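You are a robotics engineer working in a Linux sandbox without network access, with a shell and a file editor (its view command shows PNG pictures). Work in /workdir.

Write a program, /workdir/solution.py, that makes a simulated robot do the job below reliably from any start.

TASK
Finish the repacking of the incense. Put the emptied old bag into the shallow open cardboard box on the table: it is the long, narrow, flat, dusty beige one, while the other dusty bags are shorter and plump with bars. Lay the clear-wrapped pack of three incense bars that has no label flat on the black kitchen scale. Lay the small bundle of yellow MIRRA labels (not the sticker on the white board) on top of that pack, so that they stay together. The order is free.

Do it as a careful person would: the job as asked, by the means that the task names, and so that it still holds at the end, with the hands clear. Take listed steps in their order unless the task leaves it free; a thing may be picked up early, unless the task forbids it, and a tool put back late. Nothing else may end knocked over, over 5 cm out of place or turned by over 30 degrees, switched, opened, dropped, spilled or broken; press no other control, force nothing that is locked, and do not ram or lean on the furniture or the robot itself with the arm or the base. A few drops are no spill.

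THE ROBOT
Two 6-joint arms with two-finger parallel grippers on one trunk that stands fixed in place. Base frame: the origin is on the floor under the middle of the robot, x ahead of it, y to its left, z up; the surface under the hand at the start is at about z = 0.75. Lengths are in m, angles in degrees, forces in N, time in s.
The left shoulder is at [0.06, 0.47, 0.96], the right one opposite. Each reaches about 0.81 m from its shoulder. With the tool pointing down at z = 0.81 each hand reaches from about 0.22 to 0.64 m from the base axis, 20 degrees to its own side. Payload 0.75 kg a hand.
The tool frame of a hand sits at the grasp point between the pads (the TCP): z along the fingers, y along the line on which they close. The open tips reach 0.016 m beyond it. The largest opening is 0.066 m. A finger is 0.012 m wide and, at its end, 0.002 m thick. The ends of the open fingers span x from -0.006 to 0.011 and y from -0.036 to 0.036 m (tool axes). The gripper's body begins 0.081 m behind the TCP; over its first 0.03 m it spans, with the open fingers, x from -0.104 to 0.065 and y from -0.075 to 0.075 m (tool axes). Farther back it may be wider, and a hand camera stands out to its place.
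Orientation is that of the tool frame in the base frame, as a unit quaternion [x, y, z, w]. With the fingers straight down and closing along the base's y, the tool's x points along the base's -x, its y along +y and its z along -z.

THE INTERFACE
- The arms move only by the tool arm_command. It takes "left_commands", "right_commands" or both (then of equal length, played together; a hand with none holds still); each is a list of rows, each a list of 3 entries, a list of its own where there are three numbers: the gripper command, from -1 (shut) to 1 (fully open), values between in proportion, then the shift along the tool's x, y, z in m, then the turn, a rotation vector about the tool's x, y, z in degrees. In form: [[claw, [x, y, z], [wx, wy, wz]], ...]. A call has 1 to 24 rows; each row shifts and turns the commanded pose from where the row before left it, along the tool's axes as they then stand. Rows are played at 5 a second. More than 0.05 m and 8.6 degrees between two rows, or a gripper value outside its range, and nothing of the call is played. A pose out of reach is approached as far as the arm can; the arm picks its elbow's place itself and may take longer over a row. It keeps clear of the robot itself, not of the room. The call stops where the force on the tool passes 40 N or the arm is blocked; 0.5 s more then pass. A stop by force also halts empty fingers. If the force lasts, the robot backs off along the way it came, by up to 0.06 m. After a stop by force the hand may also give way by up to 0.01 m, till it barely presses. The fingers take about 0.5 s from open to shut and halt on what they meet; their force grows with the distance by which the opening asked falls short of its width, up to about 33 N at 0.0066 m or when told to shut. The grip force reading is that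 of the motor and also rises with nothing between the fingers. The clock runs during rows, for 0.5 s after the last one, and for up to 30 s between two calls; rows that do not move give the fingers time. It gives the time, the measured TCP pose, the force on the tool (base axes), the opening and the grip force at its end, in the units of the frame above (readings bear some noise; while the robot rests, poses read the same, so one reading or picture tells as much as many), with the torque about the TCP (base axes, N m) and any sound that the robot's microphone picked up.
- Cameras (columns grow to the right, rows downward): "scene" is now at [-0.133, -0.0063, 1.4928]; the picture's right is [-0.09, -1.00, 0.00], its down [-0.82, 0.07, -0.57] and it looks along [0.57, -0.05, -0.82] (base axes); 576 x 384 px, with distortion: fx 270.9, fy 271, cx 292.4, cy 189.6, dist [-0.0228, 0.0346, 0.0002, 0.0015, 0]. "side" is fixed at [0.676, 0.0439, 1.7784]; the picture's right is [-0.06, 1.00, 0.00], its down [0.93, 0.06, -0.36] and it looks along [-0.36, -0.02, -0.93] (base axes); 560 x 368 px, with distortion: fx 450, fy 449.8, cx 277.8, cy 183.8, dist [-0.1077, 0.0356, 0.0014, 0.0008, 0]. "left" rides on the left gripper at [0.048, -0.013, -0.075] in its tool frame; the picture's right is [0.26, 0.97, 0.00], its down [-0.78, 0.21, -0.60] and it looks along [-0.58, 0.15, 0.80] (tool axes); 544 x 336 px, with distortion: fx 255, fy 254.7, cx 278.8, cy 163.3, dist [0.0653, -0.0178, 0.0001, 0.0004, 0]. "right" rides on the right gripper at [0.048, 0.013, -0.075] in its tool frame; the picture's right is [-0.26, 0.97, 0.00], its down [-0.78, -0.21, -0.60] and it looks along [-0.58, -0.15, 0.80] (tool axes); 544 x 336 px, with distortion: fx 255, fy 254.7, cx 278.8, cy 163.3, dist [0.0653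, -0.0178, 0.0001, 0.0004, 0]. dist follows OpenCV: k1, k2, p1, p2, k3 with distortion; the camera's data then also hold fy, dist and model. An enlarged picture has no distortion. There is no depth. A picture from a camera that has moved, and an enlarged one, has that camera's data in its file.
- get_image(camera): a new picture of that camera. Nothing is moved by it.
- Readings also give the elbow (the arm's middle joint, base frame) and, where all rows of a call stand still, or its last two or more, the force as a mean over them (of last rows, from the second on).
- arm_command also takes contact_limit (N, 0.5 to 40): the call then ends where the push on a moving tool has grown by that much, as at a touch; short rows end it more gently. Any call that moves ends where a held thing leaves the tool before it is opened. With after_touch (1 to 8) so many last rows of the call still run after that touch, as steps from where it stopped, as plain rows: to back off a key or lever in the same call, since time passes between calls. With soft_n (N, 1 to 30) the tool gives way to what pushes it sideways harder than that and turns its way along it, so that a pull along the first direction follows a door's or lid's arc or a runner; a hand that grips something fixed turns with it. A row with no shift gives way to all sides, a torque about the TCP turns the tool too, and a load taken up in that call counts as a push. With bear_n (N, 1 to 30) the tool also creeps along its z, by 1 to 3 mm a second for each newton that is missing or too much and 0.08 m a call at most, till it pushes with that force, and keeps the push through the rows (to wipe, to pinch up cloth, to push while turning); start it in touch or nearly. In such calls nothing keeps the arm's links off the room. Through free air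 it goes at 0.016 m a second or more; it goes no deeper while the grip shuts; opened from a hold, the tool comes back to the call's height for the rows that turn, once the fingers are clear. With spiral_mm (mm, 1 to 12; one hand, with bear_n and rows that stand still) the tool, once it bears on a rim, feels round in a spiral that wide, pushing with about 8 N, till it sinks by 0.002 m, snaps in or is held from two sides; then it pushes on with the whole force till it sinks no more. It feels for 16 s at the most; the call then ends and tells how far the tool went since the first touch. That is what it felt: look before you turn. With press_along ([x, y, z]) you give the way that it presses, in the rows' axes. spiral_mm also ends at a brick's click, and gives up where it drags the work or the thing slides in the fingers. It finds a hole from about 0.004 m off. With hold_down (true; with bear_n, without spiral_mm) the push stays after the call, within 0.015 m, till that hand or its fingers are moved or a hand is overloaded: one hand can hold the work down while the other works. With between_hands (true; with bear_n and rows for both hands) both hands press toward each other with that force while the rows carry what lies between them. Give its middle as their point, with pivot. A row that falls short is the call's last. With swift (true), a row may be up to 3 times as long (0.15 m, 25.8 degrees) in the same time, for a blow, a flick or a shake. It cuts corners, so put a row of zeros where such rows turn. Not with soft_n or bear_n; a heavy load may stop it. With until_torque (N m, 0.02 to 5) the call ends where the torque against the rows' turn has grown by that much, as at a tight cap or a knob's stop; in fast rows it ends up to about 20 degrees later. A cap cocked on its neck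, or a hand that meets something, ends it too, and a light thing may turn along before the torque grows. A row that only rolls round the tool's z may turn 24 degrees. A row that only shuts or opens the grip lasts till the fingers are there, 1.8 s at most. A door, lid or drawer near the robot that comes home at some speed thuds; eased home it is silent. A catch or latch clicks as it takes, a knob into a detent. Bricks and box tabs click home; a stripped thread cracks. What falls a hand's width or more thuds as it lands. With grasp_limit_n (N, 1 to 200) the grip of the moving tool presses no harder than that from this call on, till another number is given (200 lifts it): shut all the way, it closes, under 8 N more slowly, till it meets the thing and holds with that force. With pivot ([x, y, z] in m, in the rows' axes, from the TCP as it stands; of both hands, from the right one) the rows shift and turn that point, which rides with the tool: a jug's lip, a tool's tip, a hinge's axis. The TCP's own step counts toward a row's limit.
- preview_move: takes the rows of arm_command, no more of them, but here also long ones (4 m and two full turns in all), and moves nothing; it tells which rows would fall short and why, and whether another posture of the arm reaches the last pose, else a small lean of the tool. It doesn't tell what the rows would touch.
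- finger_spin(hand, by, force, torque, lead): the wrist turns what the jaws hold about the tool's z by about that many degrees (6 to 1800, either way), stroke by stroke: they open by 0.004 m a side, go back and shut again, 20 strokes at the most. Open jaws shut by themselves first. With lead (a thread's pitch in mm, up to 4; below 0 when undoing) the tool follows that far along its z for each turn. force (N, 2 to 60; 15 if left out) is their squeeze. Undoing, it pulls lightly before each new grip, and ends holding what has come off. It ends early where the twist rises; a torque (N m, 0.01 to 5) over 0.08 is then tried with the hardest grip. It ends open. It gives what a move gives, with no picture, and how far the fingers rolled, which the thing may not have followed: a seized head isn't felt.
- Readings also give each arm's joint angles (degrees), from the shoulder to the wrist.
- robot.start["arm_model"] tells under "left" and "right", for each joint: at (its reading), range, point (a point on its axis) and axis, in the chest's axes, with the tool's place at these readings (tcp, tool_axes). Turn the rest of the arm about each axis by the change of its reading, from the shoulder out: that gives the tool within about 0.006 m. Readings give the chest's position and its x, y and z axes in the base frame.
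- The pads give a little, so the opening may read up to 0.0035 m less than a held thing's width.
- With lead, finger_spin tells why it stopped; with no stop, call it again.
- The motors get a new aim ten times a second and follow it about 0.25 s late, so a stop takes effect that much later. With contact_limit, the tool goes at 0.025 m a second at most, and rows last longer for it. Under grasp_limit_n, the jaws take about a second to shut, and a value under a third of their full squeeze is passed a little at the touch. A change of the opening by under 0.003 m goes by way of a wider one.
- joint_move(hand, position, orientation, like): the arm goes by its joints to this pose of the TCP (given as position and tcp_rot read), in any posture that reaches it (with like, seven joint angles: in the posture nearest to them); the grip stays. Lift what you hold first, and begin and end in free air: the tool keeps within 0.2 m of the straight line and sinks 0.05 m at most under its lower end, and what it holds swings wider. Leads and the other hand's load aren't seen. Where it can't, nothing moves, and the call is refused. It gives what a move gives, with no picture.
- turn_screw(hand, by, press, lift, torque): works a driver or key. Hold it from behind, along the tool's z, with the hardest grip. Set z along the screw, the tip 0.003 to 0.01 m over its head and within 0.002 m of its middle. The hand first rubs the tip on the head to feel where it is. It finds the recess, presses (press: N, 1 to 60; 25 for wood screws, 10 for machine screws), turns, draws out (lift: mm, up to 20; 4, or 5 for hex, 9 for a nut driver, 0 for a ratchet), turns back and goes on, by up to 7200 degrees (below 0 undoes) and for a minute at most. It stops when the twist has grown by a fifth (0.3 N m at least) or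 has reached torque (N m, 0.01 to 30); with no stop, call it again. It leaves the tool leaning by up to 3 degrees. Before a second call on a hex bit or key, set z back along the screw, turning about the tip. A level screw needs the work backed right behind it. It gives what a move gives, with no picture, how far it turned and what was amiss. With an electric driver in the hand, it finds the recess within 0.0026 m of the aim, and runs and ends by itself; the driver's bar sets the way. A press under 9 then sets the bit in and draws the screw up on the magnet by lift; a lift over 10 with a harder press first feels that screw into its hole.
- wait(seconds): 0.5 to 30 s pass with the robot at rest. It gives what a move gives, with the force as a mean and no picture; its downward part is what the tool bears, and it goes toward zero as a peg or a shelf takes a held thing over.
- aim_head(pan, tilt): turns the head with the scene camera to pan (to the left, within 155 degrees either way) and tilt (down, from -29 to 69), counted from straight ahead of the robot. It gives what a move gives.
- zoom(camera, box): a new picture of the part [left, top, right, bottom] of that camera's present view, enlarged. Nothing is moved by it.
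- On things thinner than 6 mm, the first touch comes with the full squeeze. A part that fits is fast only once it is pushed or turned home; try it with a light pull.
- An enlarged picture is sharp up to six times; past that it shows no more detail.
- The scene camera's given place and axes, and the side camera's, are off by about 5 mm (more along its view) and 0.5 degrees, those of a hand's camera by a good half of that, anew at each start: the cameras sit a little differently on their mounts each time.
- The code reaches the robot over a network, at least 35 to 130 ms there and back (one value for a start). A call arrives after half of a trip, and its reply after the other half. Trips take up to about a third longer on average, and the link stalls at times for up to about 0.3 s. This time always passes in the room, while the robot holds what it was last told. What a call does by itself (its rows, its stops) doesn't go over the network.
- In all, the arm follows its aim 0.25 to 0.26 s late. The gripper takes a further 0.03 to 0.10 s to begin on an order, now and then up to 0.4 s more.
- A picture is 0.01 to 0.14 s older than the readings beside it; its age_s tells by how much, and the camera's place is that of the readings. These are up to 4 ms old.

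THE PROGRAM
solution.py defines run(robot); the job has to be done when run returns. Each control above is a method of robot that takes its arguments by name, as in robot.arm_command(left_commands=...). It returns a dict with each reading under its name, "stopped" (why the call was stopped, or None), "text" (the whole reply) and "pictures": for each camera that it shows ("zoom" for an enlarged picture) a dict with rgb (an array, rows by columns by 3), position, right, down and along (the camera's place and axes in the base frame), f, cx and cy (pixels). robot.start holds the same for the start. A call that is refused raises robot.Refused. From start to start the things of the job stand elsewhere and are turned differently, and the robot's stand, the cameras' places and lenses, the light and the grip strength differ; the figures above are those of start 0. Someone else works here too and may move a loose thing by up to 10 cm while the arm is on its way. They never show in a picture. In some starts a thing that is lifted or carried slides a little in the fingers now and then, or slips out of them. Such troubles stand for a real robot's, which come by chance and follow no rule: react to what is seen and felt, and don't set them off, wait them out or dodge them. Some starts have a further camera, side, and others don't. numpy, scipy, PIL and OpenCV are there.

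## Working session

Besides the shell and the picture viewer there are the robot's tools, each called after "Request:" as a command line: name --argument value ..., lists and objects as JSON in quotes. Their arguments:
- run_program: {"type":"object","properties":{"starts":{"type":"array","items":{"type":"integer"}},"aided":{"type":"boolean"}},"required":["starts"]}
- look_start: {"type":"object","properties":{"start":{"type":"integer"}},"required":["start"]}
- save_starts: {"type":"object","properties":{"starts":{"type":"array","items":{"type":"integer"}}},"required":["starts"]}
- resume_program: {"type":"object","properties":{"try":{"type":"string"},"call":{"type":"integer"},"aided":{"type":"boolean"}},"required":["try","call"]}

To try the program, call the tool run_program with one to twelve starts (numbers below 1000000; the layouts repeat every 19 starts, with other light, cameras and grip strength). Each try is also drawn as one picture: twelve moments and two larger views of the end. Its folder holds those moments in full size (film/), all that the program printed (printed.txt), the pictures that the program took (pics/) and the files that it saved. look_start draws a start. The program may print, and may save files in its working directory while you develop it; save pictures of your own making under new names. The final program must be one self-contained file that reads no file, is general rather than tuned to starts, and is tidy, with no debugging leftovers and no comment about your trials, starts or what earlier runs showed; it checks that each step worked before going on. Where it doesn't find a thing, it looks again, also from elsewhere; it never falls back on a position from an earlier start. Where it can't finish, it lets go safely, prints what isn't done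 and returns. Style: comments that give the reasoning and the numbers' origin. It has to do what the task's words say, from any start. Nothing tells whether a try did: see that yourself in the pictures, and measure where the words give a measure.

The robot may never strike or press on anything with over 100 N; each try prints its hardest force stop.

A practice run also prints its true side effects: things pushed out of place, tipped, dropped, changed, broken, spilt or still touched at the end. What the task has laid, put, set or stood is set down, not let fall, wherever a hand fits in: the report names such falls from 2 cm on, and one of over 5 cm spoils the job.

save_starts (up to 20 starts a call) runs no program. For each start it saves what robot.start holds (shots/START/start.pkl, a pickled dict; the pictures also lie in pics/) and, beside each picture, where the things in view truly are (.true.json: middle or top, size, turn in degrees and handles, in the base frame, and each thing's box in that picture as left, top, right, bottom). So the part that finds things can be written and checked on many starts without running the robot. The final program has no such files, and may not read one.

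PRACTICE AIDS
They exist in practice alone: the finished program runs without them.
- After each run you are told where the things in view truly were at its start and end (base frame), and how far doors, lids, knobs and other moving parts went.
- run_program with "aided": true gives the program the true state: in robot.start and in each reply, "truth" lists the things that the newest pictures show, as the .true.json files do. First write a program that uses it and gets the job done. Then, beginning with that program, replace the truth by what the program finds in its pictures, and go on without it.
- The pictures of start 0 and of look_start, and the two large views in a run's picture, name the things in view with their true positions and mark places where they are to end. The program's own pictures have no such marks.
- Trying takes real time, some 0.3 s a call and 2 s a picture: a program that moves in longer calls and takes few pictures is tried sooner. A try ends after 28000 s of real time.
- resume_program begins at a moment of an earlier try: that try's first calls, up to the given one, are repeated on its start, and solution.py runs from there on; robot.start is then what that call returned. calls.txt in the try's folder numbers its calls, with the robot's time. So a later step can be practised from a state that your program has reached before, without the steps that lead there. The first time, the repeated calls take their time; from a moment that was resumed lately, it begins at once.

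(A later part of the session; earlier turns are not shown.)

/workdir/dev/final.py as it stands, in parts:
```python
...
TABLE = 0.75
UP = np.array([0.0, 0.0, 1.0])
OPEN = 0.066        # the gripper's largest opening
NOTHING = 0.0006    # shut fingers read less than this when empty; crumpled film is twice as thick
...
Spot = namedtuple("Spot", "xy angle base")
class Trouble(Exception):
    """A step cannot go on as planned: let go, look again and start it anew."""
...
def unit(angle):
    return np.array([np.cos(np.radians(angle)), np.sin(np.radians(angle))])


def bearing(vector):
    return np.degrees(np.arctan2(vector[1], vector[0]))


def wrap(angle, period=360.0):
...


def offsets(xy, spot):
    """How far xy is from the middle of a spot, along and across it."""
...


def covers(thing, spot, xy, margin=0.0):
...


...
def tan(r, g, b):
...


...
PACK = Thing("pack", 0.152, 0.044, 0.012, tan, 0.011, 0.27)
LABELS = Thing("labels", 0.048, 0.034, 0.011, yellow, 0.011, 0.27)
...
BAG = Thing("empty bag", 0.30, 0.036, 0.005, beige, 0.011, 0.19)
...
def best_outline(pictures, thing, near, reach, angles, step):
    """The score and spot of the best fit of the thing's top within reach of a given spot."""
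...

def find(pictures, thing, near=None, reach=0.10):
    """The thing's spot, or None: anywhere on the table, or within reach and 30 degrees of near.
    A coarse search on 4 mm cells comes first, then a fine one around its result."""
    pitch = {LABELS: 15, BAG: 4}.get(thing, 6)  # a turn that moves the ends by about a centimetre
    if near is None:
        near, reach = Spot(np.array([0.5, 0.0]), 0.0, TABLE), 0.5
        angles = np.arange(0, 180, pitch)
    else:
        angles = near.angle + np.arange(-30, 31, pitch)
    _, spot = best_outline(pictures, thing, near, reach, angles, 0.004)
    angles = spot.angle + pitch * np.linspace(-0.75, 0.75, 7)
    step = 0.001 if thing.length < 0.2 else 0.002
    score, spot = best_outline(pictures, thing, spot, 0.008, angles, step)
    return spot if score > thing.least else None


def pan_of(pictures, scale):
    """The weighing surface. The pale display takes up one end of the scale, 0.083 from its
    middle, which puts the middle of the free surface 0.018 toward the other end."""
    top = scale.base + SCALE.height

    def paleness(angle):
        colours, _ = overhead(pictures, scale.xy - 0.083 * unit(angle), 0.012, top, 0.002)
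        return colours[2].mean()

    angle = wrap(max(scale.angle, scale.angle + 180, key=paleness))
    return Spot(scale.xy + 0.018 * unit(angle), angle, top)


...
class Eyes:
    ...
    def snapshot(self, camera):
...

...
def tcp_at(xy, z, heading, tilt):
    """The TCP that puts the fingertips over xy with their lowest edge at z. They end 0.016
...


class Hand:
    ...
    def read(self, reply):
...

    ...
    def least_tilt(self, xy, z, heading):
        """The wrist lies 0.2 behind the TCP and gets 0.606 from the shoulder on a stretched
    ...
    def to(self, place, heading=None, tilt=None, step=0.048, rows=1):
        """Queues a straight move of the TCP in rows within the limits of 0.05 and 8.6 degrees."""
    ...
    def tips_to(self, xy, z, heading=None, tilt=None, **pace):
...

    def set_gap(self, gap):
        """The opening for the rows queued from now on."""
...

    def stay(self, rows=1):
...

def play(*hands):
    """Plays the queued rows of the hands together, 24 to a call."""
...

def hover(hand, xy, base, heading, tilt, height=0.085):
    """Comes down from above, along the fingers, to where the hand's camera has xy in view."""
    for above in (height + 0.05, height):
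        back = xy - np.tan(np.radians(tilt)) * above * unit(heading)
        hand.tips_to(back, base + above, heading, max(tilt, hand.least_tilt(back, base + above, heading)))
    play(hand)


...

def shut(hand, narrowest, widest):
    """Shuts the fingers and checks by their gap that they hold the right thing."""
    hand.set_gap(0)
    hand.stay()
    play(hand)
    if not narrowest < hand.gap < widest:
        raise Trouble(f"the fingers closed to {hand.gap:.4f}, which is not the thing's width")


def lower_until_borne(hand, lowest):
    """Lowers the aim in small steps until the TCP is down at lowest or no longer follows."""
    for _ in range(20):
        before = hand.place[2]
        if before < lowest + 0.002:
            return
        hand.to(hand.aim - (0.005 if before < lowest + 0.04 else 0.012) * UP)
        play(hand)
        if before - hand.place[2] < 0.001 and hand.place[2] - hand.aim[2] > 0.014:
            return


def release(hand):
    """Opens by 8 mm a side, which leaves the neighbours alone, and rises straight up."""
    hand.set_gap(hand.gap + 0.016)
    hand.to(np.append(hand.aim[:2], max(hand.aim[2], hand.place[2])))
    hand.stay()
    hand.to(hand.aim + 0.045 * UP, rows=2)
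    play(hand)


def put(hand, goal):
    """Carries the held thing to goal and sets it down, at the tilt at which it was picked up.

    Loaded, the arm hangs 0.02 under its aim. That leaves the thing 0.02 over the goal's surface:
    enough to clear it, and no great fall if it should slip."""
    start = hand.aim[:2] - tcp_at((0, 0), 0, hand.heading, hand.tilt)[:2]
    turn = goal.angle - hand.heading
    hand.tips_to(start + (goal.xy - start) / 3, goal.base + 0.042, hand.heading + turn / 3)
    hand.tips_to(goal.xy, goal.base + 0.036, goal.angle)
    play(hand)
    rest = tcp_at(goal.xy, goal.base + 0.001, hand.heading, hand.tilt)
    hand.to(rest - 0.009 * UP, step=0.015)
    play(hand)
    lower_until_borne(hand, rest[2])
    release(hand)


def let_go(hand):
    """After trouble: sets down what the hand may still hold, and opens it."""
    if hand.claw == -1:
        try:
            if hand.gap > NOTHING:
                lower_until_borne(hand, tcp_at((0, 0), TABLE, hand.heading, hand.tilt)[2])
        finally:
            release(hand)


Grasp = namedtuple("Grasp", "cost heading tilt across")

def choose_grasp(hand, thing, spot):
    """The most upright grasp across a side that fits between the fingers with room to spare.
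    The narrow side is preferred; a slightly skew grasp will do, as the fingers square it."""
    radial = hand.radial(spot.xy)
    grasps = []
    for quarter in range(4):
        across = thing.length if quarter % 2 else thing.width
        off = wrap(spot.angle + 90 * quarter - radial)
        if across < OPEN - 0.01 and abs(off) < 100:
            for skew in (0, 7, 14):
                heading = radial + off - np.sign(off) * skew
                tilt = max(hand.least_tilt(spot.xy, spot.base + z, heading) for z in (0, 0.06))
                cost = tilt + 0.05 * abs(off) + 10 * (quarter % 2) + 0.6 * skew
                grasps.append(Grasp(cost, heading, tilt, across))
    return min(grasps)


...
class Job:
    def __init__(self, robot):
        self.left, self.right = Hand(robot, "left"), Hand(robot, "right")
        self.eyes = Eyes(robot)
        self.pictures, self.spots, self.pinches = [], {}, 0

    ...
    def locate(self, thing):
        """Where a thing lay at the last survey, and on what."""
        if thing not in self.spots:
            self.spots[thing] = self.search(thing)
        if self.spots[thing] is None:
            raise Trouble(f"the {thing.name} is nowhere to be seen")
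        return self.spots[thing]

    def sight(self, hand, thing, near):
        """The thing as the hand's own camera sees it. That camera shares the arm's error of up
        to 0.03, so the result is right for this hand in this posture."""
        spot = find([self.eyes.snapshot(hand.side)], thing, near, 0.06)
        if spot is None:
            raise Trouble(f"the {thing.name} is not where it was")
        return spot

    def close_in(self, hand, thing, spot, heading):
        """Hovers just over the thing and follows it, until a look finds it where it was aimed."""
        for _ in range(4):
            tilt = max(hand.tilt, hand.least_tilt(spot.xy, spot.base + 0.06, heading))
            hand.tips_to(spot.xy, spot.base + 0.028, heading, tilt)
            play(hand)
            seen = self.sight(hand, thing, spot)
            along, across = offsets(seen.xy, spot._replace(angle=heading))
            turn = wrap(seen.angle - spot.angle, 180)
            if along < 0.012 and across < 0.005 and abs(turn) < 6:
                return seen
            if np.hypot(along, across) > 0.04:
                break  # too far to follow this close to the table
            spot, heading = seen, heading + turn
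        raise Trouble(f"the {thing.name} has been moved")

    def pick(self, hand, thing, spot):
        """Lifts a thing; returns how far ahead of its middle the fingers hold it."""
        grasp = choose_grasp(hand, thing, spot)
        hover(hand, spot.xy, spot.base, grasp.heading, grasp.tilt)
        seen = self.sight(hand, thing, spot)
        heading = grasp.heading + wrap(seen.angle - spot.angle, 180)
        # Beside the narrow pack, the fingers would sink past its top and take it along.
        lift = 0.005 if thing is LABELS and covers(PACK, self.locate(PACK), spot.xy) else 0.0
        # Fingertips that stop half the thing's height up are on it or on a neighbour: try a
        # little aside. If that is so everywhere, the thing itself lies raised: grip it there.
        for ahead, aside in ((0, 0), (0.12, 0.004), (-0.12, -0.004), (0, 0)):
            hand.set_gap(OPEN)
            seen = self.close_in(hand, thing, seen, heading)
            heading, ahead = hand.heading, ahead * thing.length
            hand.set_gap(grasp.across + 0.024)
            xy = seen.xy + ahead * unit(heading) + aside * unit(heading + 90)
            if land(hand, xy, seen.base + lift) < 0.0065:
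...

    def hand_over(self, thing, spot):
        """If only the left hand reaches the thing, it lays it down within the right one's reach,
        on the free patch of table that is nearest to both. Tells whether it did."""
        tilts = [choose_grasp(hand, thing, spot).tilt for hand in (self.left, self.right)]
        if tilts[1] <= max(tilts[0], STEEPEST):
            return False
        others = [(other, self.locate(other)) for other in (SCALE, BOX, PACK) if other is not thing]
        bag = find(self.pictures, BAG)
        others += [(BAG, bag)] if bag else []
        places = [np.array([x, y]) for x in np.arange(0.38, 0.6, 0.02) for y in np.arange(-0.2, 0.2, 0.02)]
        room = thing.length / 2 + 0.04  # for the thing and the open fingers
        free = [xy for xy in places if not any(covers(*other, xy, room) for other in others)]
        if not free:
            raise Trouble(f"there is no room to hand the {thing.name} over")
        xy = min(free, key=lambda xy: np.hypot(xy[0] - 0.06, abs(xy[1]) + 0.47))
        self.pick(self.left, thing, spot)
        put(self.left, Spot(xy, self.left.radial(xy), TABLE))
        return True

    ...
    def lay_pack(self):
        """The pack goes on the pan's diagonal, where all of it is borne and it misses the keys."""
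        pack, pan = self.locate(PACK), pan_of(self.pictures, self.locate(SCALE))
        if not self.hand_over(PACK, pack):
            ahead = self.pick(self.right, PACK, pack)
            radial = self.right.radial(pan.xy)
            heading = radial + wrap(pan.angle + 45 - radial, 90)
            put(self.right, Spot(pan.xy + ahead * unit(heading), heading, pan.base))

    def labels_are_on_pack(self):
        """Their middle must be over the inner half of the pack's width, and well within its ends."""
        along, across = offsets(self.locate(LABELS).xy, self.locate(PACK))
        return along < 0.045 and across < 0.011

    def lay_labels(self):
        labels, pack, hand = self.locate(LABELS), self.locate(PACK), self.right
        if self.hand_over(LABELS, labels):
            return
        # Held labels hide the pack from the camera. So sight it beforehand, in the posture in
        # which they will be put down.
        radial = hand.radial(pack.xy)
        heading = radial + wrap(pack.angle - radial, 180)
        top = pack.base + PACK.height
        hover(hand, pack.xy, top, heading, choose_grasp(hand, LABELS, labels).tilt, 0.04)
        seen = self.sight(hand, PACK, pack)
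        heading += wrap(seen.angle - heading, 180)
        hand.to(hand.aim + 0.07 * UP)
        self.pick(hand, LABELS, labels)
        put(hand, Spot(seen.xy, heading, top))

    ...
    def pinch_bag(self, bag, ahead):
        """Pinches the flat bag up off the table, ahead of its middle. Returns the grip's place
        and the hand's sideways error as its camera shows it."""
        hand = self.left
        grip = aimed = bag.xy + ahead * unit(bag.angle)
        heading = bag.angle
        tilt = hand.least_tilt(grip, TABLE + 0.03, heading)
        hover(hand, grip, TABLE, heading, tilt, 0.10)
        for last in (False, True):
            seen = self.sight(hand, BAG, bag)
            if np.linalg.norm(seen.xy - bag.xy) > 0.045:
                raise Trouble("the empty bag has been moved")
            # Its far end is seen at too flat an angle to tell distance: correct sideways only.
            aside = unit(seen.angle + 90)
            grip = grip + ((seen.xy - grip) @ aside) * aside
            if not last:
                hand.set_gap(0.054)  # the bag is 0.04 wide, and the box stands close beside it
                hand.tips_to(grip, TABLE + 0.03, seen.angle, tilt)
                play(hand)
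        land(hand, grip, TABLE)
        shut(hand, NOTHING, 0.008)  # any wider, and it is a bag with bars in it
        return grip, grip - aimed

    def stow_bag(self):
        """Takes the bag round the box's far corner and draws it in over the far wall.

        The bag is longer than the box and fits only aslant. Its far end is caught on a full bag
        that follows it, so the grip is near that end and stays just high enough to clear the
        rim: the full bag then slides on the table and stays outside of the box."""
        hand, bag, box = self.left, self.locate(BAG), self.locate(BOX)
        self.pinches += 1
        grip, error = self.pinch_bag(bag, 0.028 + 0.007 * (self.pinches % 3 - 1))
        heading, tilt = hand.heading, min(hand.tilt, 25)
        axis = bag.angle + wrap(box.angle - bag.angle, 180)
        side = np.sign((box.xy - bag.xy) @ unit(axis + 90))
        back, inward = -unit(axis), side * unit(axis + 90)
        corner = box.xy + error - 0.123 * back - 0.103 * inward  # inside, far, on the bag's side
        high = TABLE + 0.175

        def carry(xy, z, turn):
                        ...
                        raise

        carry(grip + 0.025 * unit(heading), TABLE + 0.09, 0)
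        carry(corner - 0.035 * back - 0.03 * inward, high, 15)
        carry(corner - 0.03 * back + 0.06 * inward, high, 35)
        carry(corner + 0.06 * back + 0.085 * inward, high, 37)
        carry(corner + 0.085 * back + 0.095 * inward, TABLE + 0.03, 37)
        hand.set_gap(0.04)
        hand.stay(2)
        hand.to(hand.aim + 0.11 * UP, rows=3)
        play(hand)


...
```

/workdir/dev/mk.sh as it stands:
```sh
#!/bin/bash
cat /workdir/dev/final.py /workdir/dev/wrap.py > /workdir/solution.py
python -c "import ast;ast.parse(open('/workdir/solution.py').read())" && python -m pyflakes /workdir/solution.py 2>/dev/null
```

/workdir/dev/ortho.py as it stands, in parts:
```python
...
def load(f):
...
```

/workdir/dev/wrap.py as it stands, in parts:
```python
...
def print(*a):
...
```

```bash
cd /workdir; python - <<'E'
import pickle,numpy as np
np.set_printoptions(precision=3,suppress=True,linewidth=200)
for n in range(108,120):
    try:R=pickle.load(open(f'data/d{n}.pkl','rb'))
    except Exception as e: print(n,e);continue
    A=R[-1]['all'];b=np.array(A['open order box']['centre'][:2])
    c=b+[0.123,-0.103]
    f=lambda p:(round(c[0]-p[0],3),round(p[1]-c[1],3),p[2])
    k=n-108;V=[(0.015, 0.028)[k % 2], (0.915, 0.925, 0.935)[k % 3], (0.05, 0.065)[k // 2 % 2], (0.05, 0.065)[k // 6]]
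    e=A['empty dusty bag'];p=A.get('dusty pino bag')
    print(n,V,'mid',f(e['centre']),'top',e['top_z'],[f(x) for x in e['corners']])
    if p: print('      pino',f(p['centre']),[f(x) for x in p['corners']])
E
python dev/show.py 4 420 "watch end" d108 d109 d110 d111 d112 d113 d114 d115 d116 d117 d118 d119
```

```text
108 [0.015, 0.915, 0.05, 0.05] mid (np.float64(0.066), np.float64(0.095), 0.814) top 0.848 [(np.float64(-0.046), np.float64(0.071), 0.801), (np.float64(0.179), np.float64(0.137), 0.763), (np.float64(0.183), np.float64(0.095), 0.756), (np.float64(-0.042), np.float64(0.052), 0.812)]
      pino (np.float64(-0.048), np.float64(0.022), 0.792) [(np.float64(-0.112), np.float64(-0.044), 0.756), (np.float64(-0.014), np.float64(0.106), 0.815), (np.float64(0.014), np.float64(0.082), 0.816), (np.float64(-0.088), np.float64(-0.069), 0.781)]
109 [0.028, 0.925, 0.05, 0.05] mid (np.float64(0.087), np.float64(0.08), 0.789) top 0.832 [(np.float64(-0.021), np.float64(0.043), 0.827), (np.float64(0.204), np.float64(0.15), 0.757), (np.float64(0.216), np.float64(0.127), 0.792), (np.float64(0.001), np.float64(0.003), 0.819)]
      pino (np.float64(-0.05), np.float64(0.017), 0.797) [(np.float64(-0.129), np.float64(-0.032), 0.756), (np.float64(-0.001), np.float64(0.087), 0.833), (np.float64(0.025), np.float64(0.059), 0.818), (np.float64(-0.102), np.float64(-0.065), 0.768)]
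110 [0.015, 0.935, 0.065, 0.05] mid (np.float64(0.09), np.float64(0.109), 0.809) top 0.848 [(np.float64(-0.026), np.float64(0.1), 0.843), (np.float64(0.183), np.float64(0.193), 0.759), (np.float64(0.209), np.float64(0.159), 0.758), (np.float64(-0.024), np.float64(0.065), 0.838)]
      pino (np.float64(-0.06), np.float64(0.046), 0.802) [(np.float64(-0.157), np.float64(0.044), 0.778), (np.float64(0.019), np.float64(0.072), 0.829), (np.float64(0.021), np.float64(0.052), 0.83), (np.float64(-0.146), np.float64(0.017), 0.764)]
111 [0.028, 0.915, 0.065, 0.05] mid (np.float64(0.085), np.float64(0.114), 0.819) top 0.855 [(np.float64(-0.026), np.float64(0.069), 0.815), (np.float64(0.194), np.float64(0.198), 0.787), (np.float64(0.2), np.float64(0.167), 0.758), (np.float64(-0.013), np.float64(0.039), 0.845)]
      pino (np.float64(-0.048), np.float64(0.028), 0.794) [(np.float64(-0.112), np.float64(-0.04), 0.75), (np.float64(-0.01), np.float64(0.117), 0.823), (np.float64(0.015), np.float64(0.09), 0.817), (np.float64(-0.086), np.float64(-0.067), 0.78)]
112 [0.015, 0.925, 0.05, 0.05] mid (np.float64(0.088), np.float64(0.083), 0.802) top 0.848 [(np.float64(-0.027), np.float64(0.05), 0.841), (np.float64(0.208), np.float64(0.134), 0.757), (np.float64(0.215), np.float64(0.092), 0.757), (np.float64(0.004), np.float64(0.018), 0.845)]
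      pino (np.float64(-0.056), np.float64(0.02), 0.804) [(np.float64(-0.142), np.float64(-0.025), 0.777), (np.float64(-0.0), np.float64(0.082), 0.824), (np.float64(0.015), np.float64(0.068), 0.824), (np.float64(-0.116), np.float64(-0.046), 0.751)]
113 [0.028, 0.935, 0.05, 0.05] mid (np.float64(0.086), np.float64(0.083), 0.809) top 0.855 [(np.float64(-0.028), np.float64(0.059), 0.838), (np.float64(0.191), np.float64(0.162), 0.758), (np.float64(0.211), np.float64(0.124), 0.757), (np.float64(-0.013), np.float64(0.02), 0.855)]
      pino (np.float64(-0.062), np.float64(0.037), 0.806) [(np.float64(-0.159), np.float64(0.014), 0.795), (np.float64(0.011), np.float64(0.078), 0.825), (np.float64(0.021), np.float64(0.057), 0.828), (np.float64(-0.151), np.float64(-0.002), 0.785)]
114 [0.015, 0.915, 0.065, 0.065] mid (np.float64(0.098), np.float64(0.098), 0.798) top 0.834 [(np.float64(-0.019), np.float64(0.062), 0.825), (np.float64(0.208), np.float64(0.172), 0.781), (np.float64(0.221), np.float64(0.139), 0.758), (np.float64(0.007), np.float64(0.024), 0.83)]
      pino (np.float64(-0.047), np.float64(0.036), 0.795) [(np.float64(-0.121), np.float64(-0.018), 0.751), (np.float64(-0.007), np.float64(0.106), 0.831), (np.float64(0.025), np.float64(0.084), 0.817), (np.float64(-0.09), np.float64(-0.05), 0.773)]
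115 [0.028, 0.925, 0.065, 0.065] mid (np.float64(0.089), np.float64(0.109), 0.818) top 0.862 [(np.float64(-0.033), np.float64(0.102), 0.861), (np.float64(0.198), np.float64(0.172), 0.758), (np.float64(0.215), np.float64(0.132), 0.757), (np.float64(-0.025), np.float64(0.064), 0.849)]
      pino (np.float64(-0.051), np.float64(0.054), 0.834) [(np.float64(-0.151), np.float64(0.046), 0.844), (np.float64(0.035), np.float64(0.085), 0.829), (np.float64(0.044), np.float64(0.064), 0.836), (np.float64(-0.146), np.float64(0.02), 0.831)]
116 [0.015, 0.935, 0.05, 0.065] mid (np.float64(0.104), np.float64(0.06), 0.816) top 0.862 [(np.float64(-0.01), np.float64(0.057), 0.835), (np.float64(0.223), np.float64(0.099), 0.757), (np.float64(0.227), np.float64(0.057), 0.756), (np.float64(-0.007), np.float64(0.018), 0.861)]
      pino (np.float64(-0.04), np.float64(0.038), 0.82) [(np.float64(-0.139), np.float64(0.021), 0.824), (np.float64(0.044), np.float64(0.076), 0.819), (np.float64(0.048), np.float64(0.059), 0.823), (np.float64(-0.125), np.float64(-0.007), 0.797)]
117 [0.028, 0.915, 0.05, 0.065] mid (np.float64(0.086), np.float64(0.1), 0.813) top 0.841 [(np.float64(-0.032), np.float64(0.064), 0.813), (np.float64(0.187), np.float64(0.192), 0.783), (np.float64(0.2), np.float64(0.16), 0.758), (np.float64(-0.013), np.float64(0.023), 0.824)]
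      pino (np.float64(-0.051), np.float64(0.02), 0.796) [(np.float64(-0.13), np.float64(-0.031), 0.753), (np.float64(-0.01), np.float64(0.092), 0.828), (np.float64(0.024), np.float64(0.071), 0.816), (np.float64(-0.1), np.float64(-0.066), 0.764)]
118 [0.015, 0.925, 0.065, 0.065] mid (np.float64(0.096), np.float64(0.102), 0.804) top 0.847 [(np.float64(-0.022), np.float64(0.068), 0.827), (np.float64(0.203), np.float64(0.178), 0.76), (np.float64(0.221), np.float64(0.139), 0.757), (np.float64(-0.002), np.float64(0.033), 0.845)]
      pino (np.float64(-0.049), np.float64(0.046), 0.806) [(np.float64(-0.137), np.float64(0.008), 0.771), (np.float64(0.012), np.float64(0.111), 0.839), (np.float64(0.035), np.float64(0.079), 0.817), (np.float64(-0.108), np.float64(-0.029), 0.774)]
119 [0.028, 0.935, 0.065, 0.065] mid (np.float64(0.072), np.float64(0.133), 0.824) top 0.856 [(np.float64(-0.043), np.float64(0.118), 0.816), (np.float64(-0.041), np.float64(0.156), 0.805), (np.float64(0.198), np.float64(0.122), 0.794), (np.float64(0.207), np.float64(0.11), 0.795)]
      pino (np.float64(-0.036), np.float64(0.057), 0.847) [(np.float64(-0.135), np.float64(0.031), 0.858), (np.float64(0.04), np.float64(0.098), 0.814), (np.float64(0.059), np.float64(0.074), 0.833), (np.float64(-0.128), np.float64(0.018), 0.867)]
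```

View /workdir/dev/sheet.png

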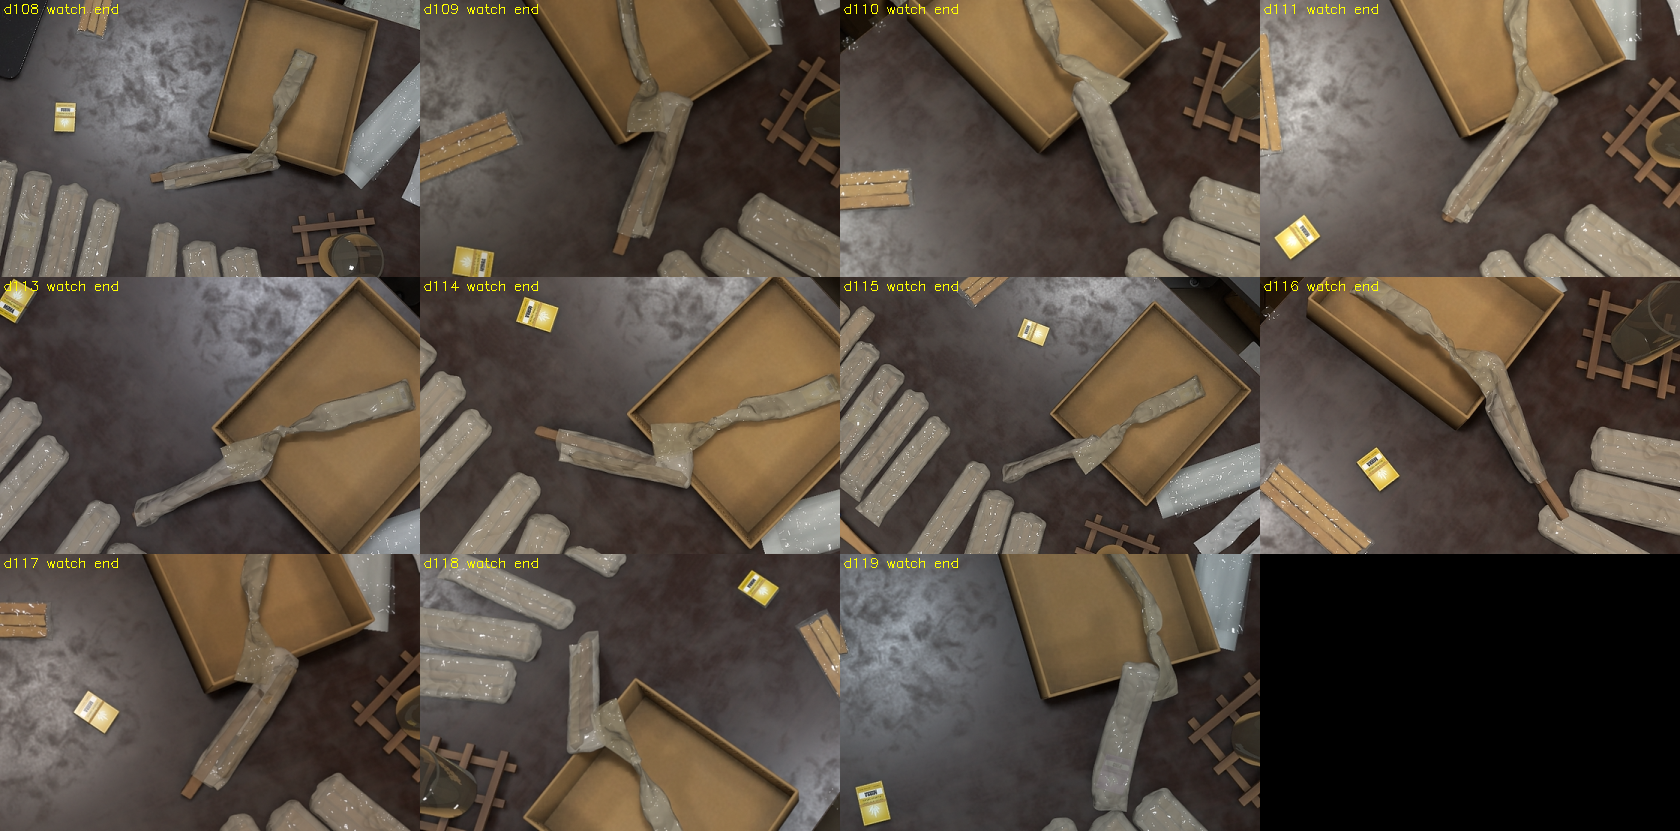

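```bash
cd /workdir; grep -n "" runs/020_start107/log.txt | sed -n 18,100p | cut -c1-150
```

```text
18:r t=17.4 p=[ 0.5078 -0.1396  0.7889] err=[ 2.4  5.  12.5] h=45 a=2 F=[2.1, 1.2, 8.2] gap=0.0481 
19:r t=18.2 p=[ 0.5091 -0.1387  0.7884] err=[ 3.7  5.9 17. ] h=45 a=2 F=[-1.0, -0.6, 11.4] gap=0.0481 
20:r t=19.6 p=[ 0.4999 -0.148   0.8125] err=[ -5.5  -3.4 -20.9] h=45 a=2 F=[-1.5, -2.3, -8.2] gap=0.064 
21:   see scale n=3 0.58 [ 0.486 -0.146] 0 0.750
22:   see pack n=3 0.70 [ 0.5201 -0.1178] 45 0.750
23:   see pack n=3 0.71 [ 0.5038 -0.1157] 45 0.768
24:   see labels n=3 0.72 [0.6107 0.1235] -11 0.750
25:   see labels n=3 0.69 [0.5929 0.1209] -11 0.768
26:   see labels n=3 0.66 [0.5801 0.1184] -11 0.780
27:   see box n=3 0.64 [0.468 0.38 ] 0 0.750
28:   stretch 0.009
29:r t=26.1 p=[ 0.5051 -0.1155  0.8733] err=[-0.5 -1.5  4.3] h=45 a=0 F=[-17.8, -15.3, 0.2] gap=0.064 
30:   see pack n=1 0.49 [ 0.5046 -0.1292] 46 0.768
31:r t=27.2 p=[ 0.5073 -0.1238  0.822 ] err=[ 0.9  3.6 10. ] h=47 a=0 F=[4.5, 4.3, 5.2] gap=0.064 
32:   see pack n=1 0.43 [ 0.5075 -0.132 ] 46 0.768
33:r t=29.0 p=[ 0.5102 -0.1297  0.7871] err=[1.9 4.1 1.1] h=47 a=0 F=[-1.0, -0.2, 2.1] gap=0.0639 
34:   landed 3.1 miss [0.9 0.5]
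35:r t=30.5 p=[ 0.508  -0.1315  0.7871] err=[-0.3  2.3  1.1] h=47 a=0 F=[-9.7, -5.9, 0.3] gap=0.048 
36:r t=31.5 p=[ 0.5045 -0.1343  0.815 ] err=[ -4.8  -4.1 -24. ] h=47 a=0 F=[-1.6, -1.9, -8.5] gap=0.048 
37:r t=32.5 p=[ 0.501  -0.1443  0.8012] err=[ -4.8  -0.1 -18.8] h=45 a=0 F=[24.8, 18.2, -6.3] gap=0.048 
38:r t=33.6 p=[ 0.5077 -0.1393  0.7871] err=[ 1.9  4.9 11.1] h=45 a=0 F=[7.1, 6.0, 9.5] gap=0.048 
39:r t=34.4 p=[ 0.5086 -0.1386  0.7872] err=[ 2.8  5.6 16.2] h=45 a=0 F=[-6.6, -4.6, 12.6] gap=0.048 
40:r t=35.8 p=[ 0.5003 -0.1476  0.8105] err=[ -5.5  -3.4 -21.7] h=45 a=0 F=[-2.3, -2.9, -7.8] gap=0.0644 
41:   see scale n=3 0.59 [ 0.486 -0.146] 0 0.750
42:   see pack n=3 0.71 [ 0.5155 -0.1233] 44 0.750
43:   see pack n=3 0.72 [ 0.5  -0.12] 44 0.768
44:   see labels n=3 0.72 [0.6107 0.1235] -11 0.750
45:   see labels n=3 0.69 [0.5929 0.1209] -11 0.768
46:   see labels n=3 0.66 [0.5801 0.1184] -11 0.780
47:   see box n=3 0.65 [0.468 0.38 ] 0 0.750
48:   stretch 0.0
49:   see empty bag n=3 0.38 [0.5468 0.2197] 6 0.750
50:l t=42.9 p=[0.5722 0.13   0.8558] err=[-3.2 -0.5  1.9] h=-11 a=21 F=[-18.5, 14.0, 1.5] gap=0.066 
51:   see labels n=1 0.65 [0.6204 0.1155] -11 0.750
52:l t=43.9 p=[0.612  0.1158 0.7987] err=[-3.9 -0.5  1.6] h=-11 a=25 F=[-22.6, 14.6, 3.1] gap=0.066 
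53:   see labels n=1 0.39 [0.6184 0.1158] -11 0.750
54:l t=45.8 p=[0.6169 0.1152 0.7699] err=[-1.  -2.  -1.2] h=-11 a=25 F=[-14.3, 11.1, 0.4] gap=0.0576 
55:   landed 0.8 miss [ 2.9 -1.5]
56:l t=47.3 p=[0.616  0.1163 0.7701] err=[-1.9 -0.9 -1. ] h=-11 a=25 F=[-17.1, 11.6, 2.4] gap=0.0326 
57:l t=48.2 p=[0.6106 0.1198 0.7982] err=[ -3.4   3.1 -25.9] h=-11 a=25 F=[14.9, -10.6, -7.6] gap=0.0326 
58:l t=50.1 p=[0.3784 0.027  0.7893] err=[  1.    3.3 -15.8] h=-55 a=25 F=[11.7, -14.8, -7.5] gap=0.0326 
59:l t=51.3 p=[0.3818 0.022  0.7689] err=[ 4.4 -1.7  7.8] h=-55 a=25 F=[-0.7, 0.5, 7.5] gap=0.0326 
60:l t=52.6 p=[0.3757 0.0264 0.7977] err=[ -1.7   2.7 -16.2] h=-55 a=25 F=[5.0, -6.0, -8.9] gap=0.0486 
61:   see scale n=3 0.59 [ 0.486 -0.146] 0 0.750
62:   see pack n=3 0.70 [ 0.5155 -0.1233] 44 0.750
63:   see pack n=3 0.72 [ 0.5  -0.12] 44 0.768
64:   see labels n=3 0.77 [0.3777 0.0275] -52 0.750
65:   see labels n=3 0.77 [0.3647 0.0264] -52 0.768
66:   see labels n=3 0.76 [0.3569 0.0267] -52 0.780
67:   see box n=3 0.64 [0.468 0.38 ] 0 0.750
68:   stretch 0.0
69:r t=59.8 p=[ 0.4924 -0.1262  0.8427] err=[-2.3 -1.1  5. ] h=44 a=10 F=[-17.0, -13.1, 2.0] gap=0.0644 
70:   see pack n=1 0.43 [ 0.499  -0.1392] 45 0.768
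71:r t=63.5 p=[0.3876 0.0136 0.8581] err=[ 0.6 -1.8  5.4] h=127 a=10 F=[-15.0, -20.5, 0.8] gap=0.0644 
72:   see labels n=1 0.64 [0.3839 0.0146] -52 0.750
73:r t=64.6 p=[0.3883 0.0156 0.8062] err=[ 4.2  1.2 10.5] h=127 a=10 F=[3.8, 4.3, 5.8] gap=0.0644 
74:   see labels n=1 0.69 [0.3873 0.0134] -52 0.750
75:r t=66.4 p=[0.3863 0.0146 0.7717] err=[3.1 2.7 2. ] h=127 a=10 F=[4.2, 6.5, 1.7] gap=0.0577 
76:   landed 4.0 miss [-1.2  1.4]
77:r t=67.4 p=[0.3855 0.0139 0.7716] err=[2.3 2.  1.9] h=127 a=10 F=[-1.1, -2.0, 0.6] gap=0.0329 
78:r t=68.4 p=[0.3819 0.009  0.7987] err=[ -5.6  -4.2 -24. ] h=127 a=10 F=[-2.4, -1.6, -8.5] gap=0.0329 
79:r t=71.1 p=[ 0.4944 -0.1382  0.8171] err=[ -4.3   1.2 -16.6] h=45 a=10 F=[10.7, 7.6, -6.6] gap=0.0329 
80:r t=72.3 p=[ 0.5007 -0.1347  0.8001] err=[ 2.   4.7 10.4] h=45 a=10 F=[4.8, 4.3, 8.1] gap=0.0329 
81:r t=73.7 p=[ 0.4918 -0.141   0.8247] err=[ -6.9  -1.6 -20.4] h=45 a=10 F=[-2.0, -0.9, -8.2] gap=0.0491 
82:   see scale n=3 0.62 [ 0.486 -0.146] 0 0.750
83:   see pack n=3 0.66 [ 0.5161 -0.1241] 45 0.750
84:   see pack n=3 0.68 [ 0.4998 -0.1205] 44 0.768
85:   see labels n=3 0.68 [ 0.5127 -0.1287] 45 0.750
86:   see labels n=3 0.71 [ 0.4965 -0.1252] 45 0.768
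87:   see labels n=3 0.72 [ 0.4859 -0.123 ] 45 0.780
88:   see box n=3 0.64 [0.468 0.38 ] 0 0.750
89:   stretch 0.014
90:   see empty bag n=3 0.38 [0.5468 0.2197] 6 0.750
91:l t=80.6 p=[0.5757 0.2213 0.8687] err=[-1.4 -1.6  2.7] h=6 a=0 F=[-18.9, 8.4, -0.2] gap=0.0659 
92:   see empty bag n=1 0.37 [0.5618 0.2138] 8 0.750
93:l t=81.8 p=[0.5801 0.2153 0.8019] err=[ 2.  -0.7  5.9] h=8 a=0 F=[5.5, -3.0, 4.6] gap=0.0538 
94:   see empty bag n=1 0.38 [0.5618 0.2137] 7 0.750
95:l t=83.6 p=[0.5767 0.2159 0.7662] err=[ 0.6 -0.6 -1.8] h=8 a=0 F=[-8.6, 4.2, 0.7] gap=0.0538 
96:   landed 0.2 miss [-1.4  0.1]
97:l t=85.1 p=[0.5761 0.2161 0.7662] err=[-0.  -0.4 -1.8] h=8 a=0 F=[-13.1, 6.7, 0.2] gap=0.0016 
98:l t=86.5 p=[0.5955 0.2197 0.8308] err=[ -5.4   0.7 -26.4] h=8 a=7 F=[0.3, 1.3, -8.6] gap=0.0016 
99:l t=87.9 p=[0.6238 0.2388 0.9214] err=[ -0.9  -1.2 -22.1] h=-7 a=17 F=[31.9, -15.2, 2.1] gap=0.0016 
100:l t=89.2 p=[0.6212 0.3283 0.928 ] err=[ -1.   -1.4 -14.4] h=-27 a=8 F=[-12.2, 2.6, -7.0] gap=0.0016 
```

```bash
cd /workdir; cp dev/final.py dev/final_v1.py; python - <<'E'
import re
s=open('dev/final.py').read()
def rep(a,b):
    global s
    assert s.count(a)==1,(s.count(a),a)
    s=s.replace(a,b)

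# ---- find: several levels
a=s.index('def find(pictures'); b=s.index('def pan_of')
s=s[:a]+'''def fit(pictures, thing, near, reach, turn):
    """A coarse search on 4 mm cells, within reach and turn of near, and a fine one after it."""
    pitch = {LABELS: 15, BAG: 4}.get(thing, 6)  # a turn that moves the ends by about a centimetre
    angles = near.angle + np.arange(-turn, turn + 1, pitch)
    _, spot = best_outline(pictures, thing, near, reach, angles, 0.004)
    angles = spot.angle + pitch * np.linspace(-0.75, 0.75, 7)
    return best_outline(pictures, thing, spot, 0.008, angles, 0.001 if thing.length < 0.2 else 0.002)


def find(pictures, thing, near=None, reach=0.5, rises=(0.0,)):
    """The thing's spot, or None: anywhere on the table, or within reach and 30 degrees of near.
    Its support may seem higher than it is by any of rises; the nominal height is preferred."""
    turn = 90 if near is None else 30
    near = near or Spot(np.array([0.5, 0.0]), 0.0, TABLE)
    fits = [fit(pictures, thing, near._replace(base=near.base + rise), reach, turn) for rise in rises]
    score, spot = max(fits, key=lambda fit: fit[0] - 5 * abs(fit[1].base - near.base))
    return spot._replace(base=near.base) if score > thing.least else None


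'''+s[b:]

a=s.index('def hover('); b=s.index('def shut(')
s=s[:a]+'''def hover(hand, xy, base, heading, tilt, height):
    """Comes down along the fingers to where the hand's camera has xy in view. Always from above:
    on the way up, friction leaves the arm as much as 0.025 under its aim."""
    for above in (height + 0.04, height):
        back = xy - np.tan(np.radians(tilt)) * (above - 0.014) * unit(heading)
        hand.tips_to(back, base + above, heading, max(tilt, hand.least_tilt(back, base + above, heading)))
    play(hand)


def feel_down(hand, expected):
    """Lowers the hand till it is borne, about where its TCP is expected to stop; then eases off.

    The arm's readings are up to 0.01 off in height, and friction keeps it up to 0.01 above its
    aim. So it is borne when it lags by more than that (some 8 N) and a step does not move it."""
    while hand.aim[2] > expected - 0.035:
        before = hand.place[2]
        hand.to(hand.aim - (0.005 if before < expected + 0.04 else 0.012) * UP)
        play(hand)
        if before - hand.place[2] < 0.001 and hand.place[2] - hand.aim[2] > 0.013:
            break
    hand.to(np.append(hand.aim[:2], hand.place[2] + 0.001))


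def land(hand, xy, base):
    """Sets the fingertips down on a surface, allowing for the sideways lag of the move before."""
    lag = np.clip((hand.place - hand.aim)[:2], -0.005, 0.005)
    floor = tcp_at(xy - lag, base, hand.heading, hand.tilt)
    hand.to(floor + 0.022 * UP)
    hand.to(floor - 0.009 * UP, step=0.011)
    play(hand)
    feel_down(hand, floor[2])


'''+s[b:]

a=s.index('def lower_until_borne('); b=s.index('def release(')
s=s[:a]+s[b:]
rep('''    hand.to(np.append(hand.aim[:2], max(hand.aim[2], hand.place[2])))
    hand.stay()
    hand.to(hand.aim + 0.045''','''    hand.stay(2)
    hand.to(hand.aim + 0.045''')
rep('''    hand.tips_to(start + (goal.xy - start) / 3, goal.base + 0.042, hand.heading + turn / 3)
    hand.tips_to(goal.xy, goal.base + 0.036, goal.angle)
    play(hand)
    rest = tcp_at(goal.xy, goal.base + 0.001, hand.heading, hand.tilt)
    hand.to(rest - 0.009 * UP, step=0.015)
    play(hand)
    lower_until_borne(hand, rest[2])
''','''    hand.tips_to(start + (goal.xy - start) / 3, goal.base + 0.046, hand.heading + turn / 3)
    hand.tips_to(goal.xy, goal.base + 0.04, goal.angle)
    rest = tcp_at(goal.xy, goal.base, hand.heading, hand.tilt)
    hand.to(rest + 0.012 * UP, rows=2)
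    play(hand)
    hand.to(rest - np.append(np.clip((hand.place - hand.aim)[:2], -0.006, 0.006), 0.006), rows=2)
    play(hand)
    feel_down(hand, rest[2])
''')
rep("lower_until_borne(hand, tcp_at((0, 0), TABLE, hand.heading, hand.tilt)[2])","feel_down(hand, tcp_at((0, 0), TABLE, hand.heading, hand.tilt)[2])")

rep('''def choose_grasp(hand, thing, spot):
    """The most upright grasp across a side that fits between the fingers with room to spare.
    The narrow side is preferred; a slightly skew grasp will do, as the fingers square it."""''',
'''def choose_grasp(hand, thing, spot, closing=None):
    """The most upright grasp across a side that fits between the fingers with room to spare.
    The narrow side is preferred, unless the fingers are to close along a given bearing. A
    slightly skew grasp will do, as the fingers square it."""''')
rep('''                grasps.append(Grasp(cost''','''                if closing is not None:
                    cost += abs(wrap(heading + 90 - closing, 180))
                grasps.append(Grasp(cost''')
rep("self.pictures, self.spots, self.pinches = [], {}, 0","self.pictures, self.spots, self.misses = [], {}, 0")

a=s.index('    def sight('); b=s.index('    def hand_over(')
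s=s[:a]+'''    def sight(self, hand, thing, near):
        """The thing as the hand's own camera sees it. That camera shares the arm's error (up to
        0.03 sideways and 0.01 in height), so the result is right for this hand in this posture."""
        spot = find([self.eyes.snapshot(hand.side)], thing, near, 0.06, (0.0, 0.008, -0.008))
        if spot is None:
            raise Trouble(f"no {thing.name} to be seen from the hand")
        return spot

    def close_in(self, hand, thing, spot, heading):
        """Hovers just over the thing and follows it, until a look finds it where it was aimed."""
        for _ in range(4):
            tilt = max(hand.tilt, hand.least_tilt(spot.xy, spot.base + 0.05, heading))
            hover(hand, spot.xy, spot.base, heading, tilt, 0.028)
            seen = self.sight(hand, thing, spot)
            along, across = offsets(seen.xy, spot._replace(angle=heading))
            turn = wrap(seen.angle - spot.angle, 180)
            if along < 0.02 and across < 0.008 and abs(turn) < 7:
                return seen
            if np.hypot(along, across) > 0.04:
                break  # too far to follow this close to the table
            spot, heading = seen, heading + turn
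        raise Trouble(f"someone has moved the {thing.name}")

    def dither(self):
        """0, 1 or -1, changing with each failed grip, so that the next one is set differently."""
        return (0, 1, -1)[self.misses % 3]

    def grip(self, hand, narrowest, widest):
        """Shuts the fingers and checks by their gap that they hold the right thing."""
        hand.set_gap(0)
        hand.stay()
        self.misses += 1
        play(hand)
        if not narrowest < hand.gap < widest:
            raise Trouble(f"the fingers closed to {hand.gap:.4f}, which is not the thing's width")
        self.misses -= 1

    def pick(self, hand, thing, spot):
        """Lifts a thing. Returns how far ahead of its middle the fingers hold it, and the shift
        from where the head's camera puts a place to where this hand finds it."""
        # Beside the narrow pack the fingers would sink past its top and take it along.
        on_pack = thing is LABELS and covers(PACK, self.locate(PACK), spot.xy)
        grasp = choose_grasp(hand, thing, spot, self.locate(PACK).angle if on_pack else None)
        hand.set_gap(OPEN)
        hover(hand, spot.xy, spot.base, grasp.heading, grasp.tilt, 0.085)
        seen = self.sight(hand, thing, spot)
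        shift = seen.xy - spot.xy
        seen = self.close_in(hand, thing, seen, grasp.heading + wrap(seen.angle - spot.angle, 180))
        ahead = 0.12 * thing.length * self.dither()
        xy = seen.xy + ahead * unit(hand.heading) + 0.004 * self.dither() * unit(hand.heading + 90)
        hand.set_gap(grasp.across + 0.024)
        land(hand, xy, seen.base)
        self.grip(hand, grasp.across - 0.005, grasp.across + 0.009)  # the pack's wrap adds 0.005
        hand.to(hand.aim + 0.055 * UP, rows=2)
        play(hand)
        if hand.gap < grasp.across - 0.005:
            raise Trouble(f"the {thing.name} slipped out of the fingers")
        # A greater shift than arm and cameras can account for means that the thing was moved.
        return ahead, shift * (np.linalg.norm(shift) < 0.035)

'''+s[b:]
a=s.index('def shut('); b=s.index('def release(')
s=s[:a]+s[b:]
rep('raise Trouble(f"the {thing.name} is nowhere to be seen")','raise Trouble(f"no {thing.name} to be seen anywhere")')
rep("ahead = self.pick(self.right, PACK, pack)","ahead, shift = self.pick(self.right, PACK, pack)")
rep("Spot(pan.xy + ahead * unit(heading), heading, pan.base)","Spot(pan.xy + shift + ahead * unit(heading), heading, pan.base)")
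rep('''choose_grasp(hand, LABELS, labels).tilt, 0.04)''','''choose_grasp(hand, LABELS, labels).tilt, 0.028)''')
rep("return along < 0.045 and across < 0.011","return along < 0.045 and across < 0.012")
rep('''                hand.tips_to(grip, TABLE + 0.03, seen.angle, tilt)
                play(hand)
        land(hand, grip, TABLE)
        shut(hand, NOTHING, 0.008)''','''                hand.tips_to(grip, TABLE + 0.03, seen.angle, tilt)
                play(hand)
        land(hand, grip, TABLE)
        self.grip(hand, NOTHING, 0.008)''')
rep('''        self.pinches += 1
        grip, error = self.pinch_bag(bag, 0.028 + 0.007 * (self.pinches % 3 - 1))''','''        grip, error = self.pinch_bag(bag, 0.028 + 0.007 * self.dither())''')
open('dev/final.py','w').write(s)
E
python -m pyflakes dev/final.py; grep -n "def release" -A10 dev/final.py; grep -n "def let_go" -A12 dev/final.py
```

```text
415:def release(hand):
416-    """Opens by 8 mm a side, which leaves the neighbours alone, and rises straight up."""
417-    hand.set_gap(hand.gap + 0.016)
418-    hand.stay(2)
419-    hand.to(hand.aim + 0.045 * UP, rows=2)
420-    play(hand)
421-
422-
423-def put(hand, goal):
424-    """Carries the held thing to goal and sets it down, at the tilt at which it was picked up.
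425-
441:def let_go(hand):
442-    """After trouble: sets down what the hand may still hold, and opens it."""
443-    if hand.claw == -1:
444-        try:
445-            if hand.gap > NOTHING:
446-                feel_down(hand, tcp_at((0, 0), TABLE, hand.heading, hand.tilt)[2])
447-        finally:
448-            release(hand)
449-
450-
451-Grasp = namedtuple("Grasp", "cost heading tilt across")
452-
453-
python3.13: No module named pyflakes
```

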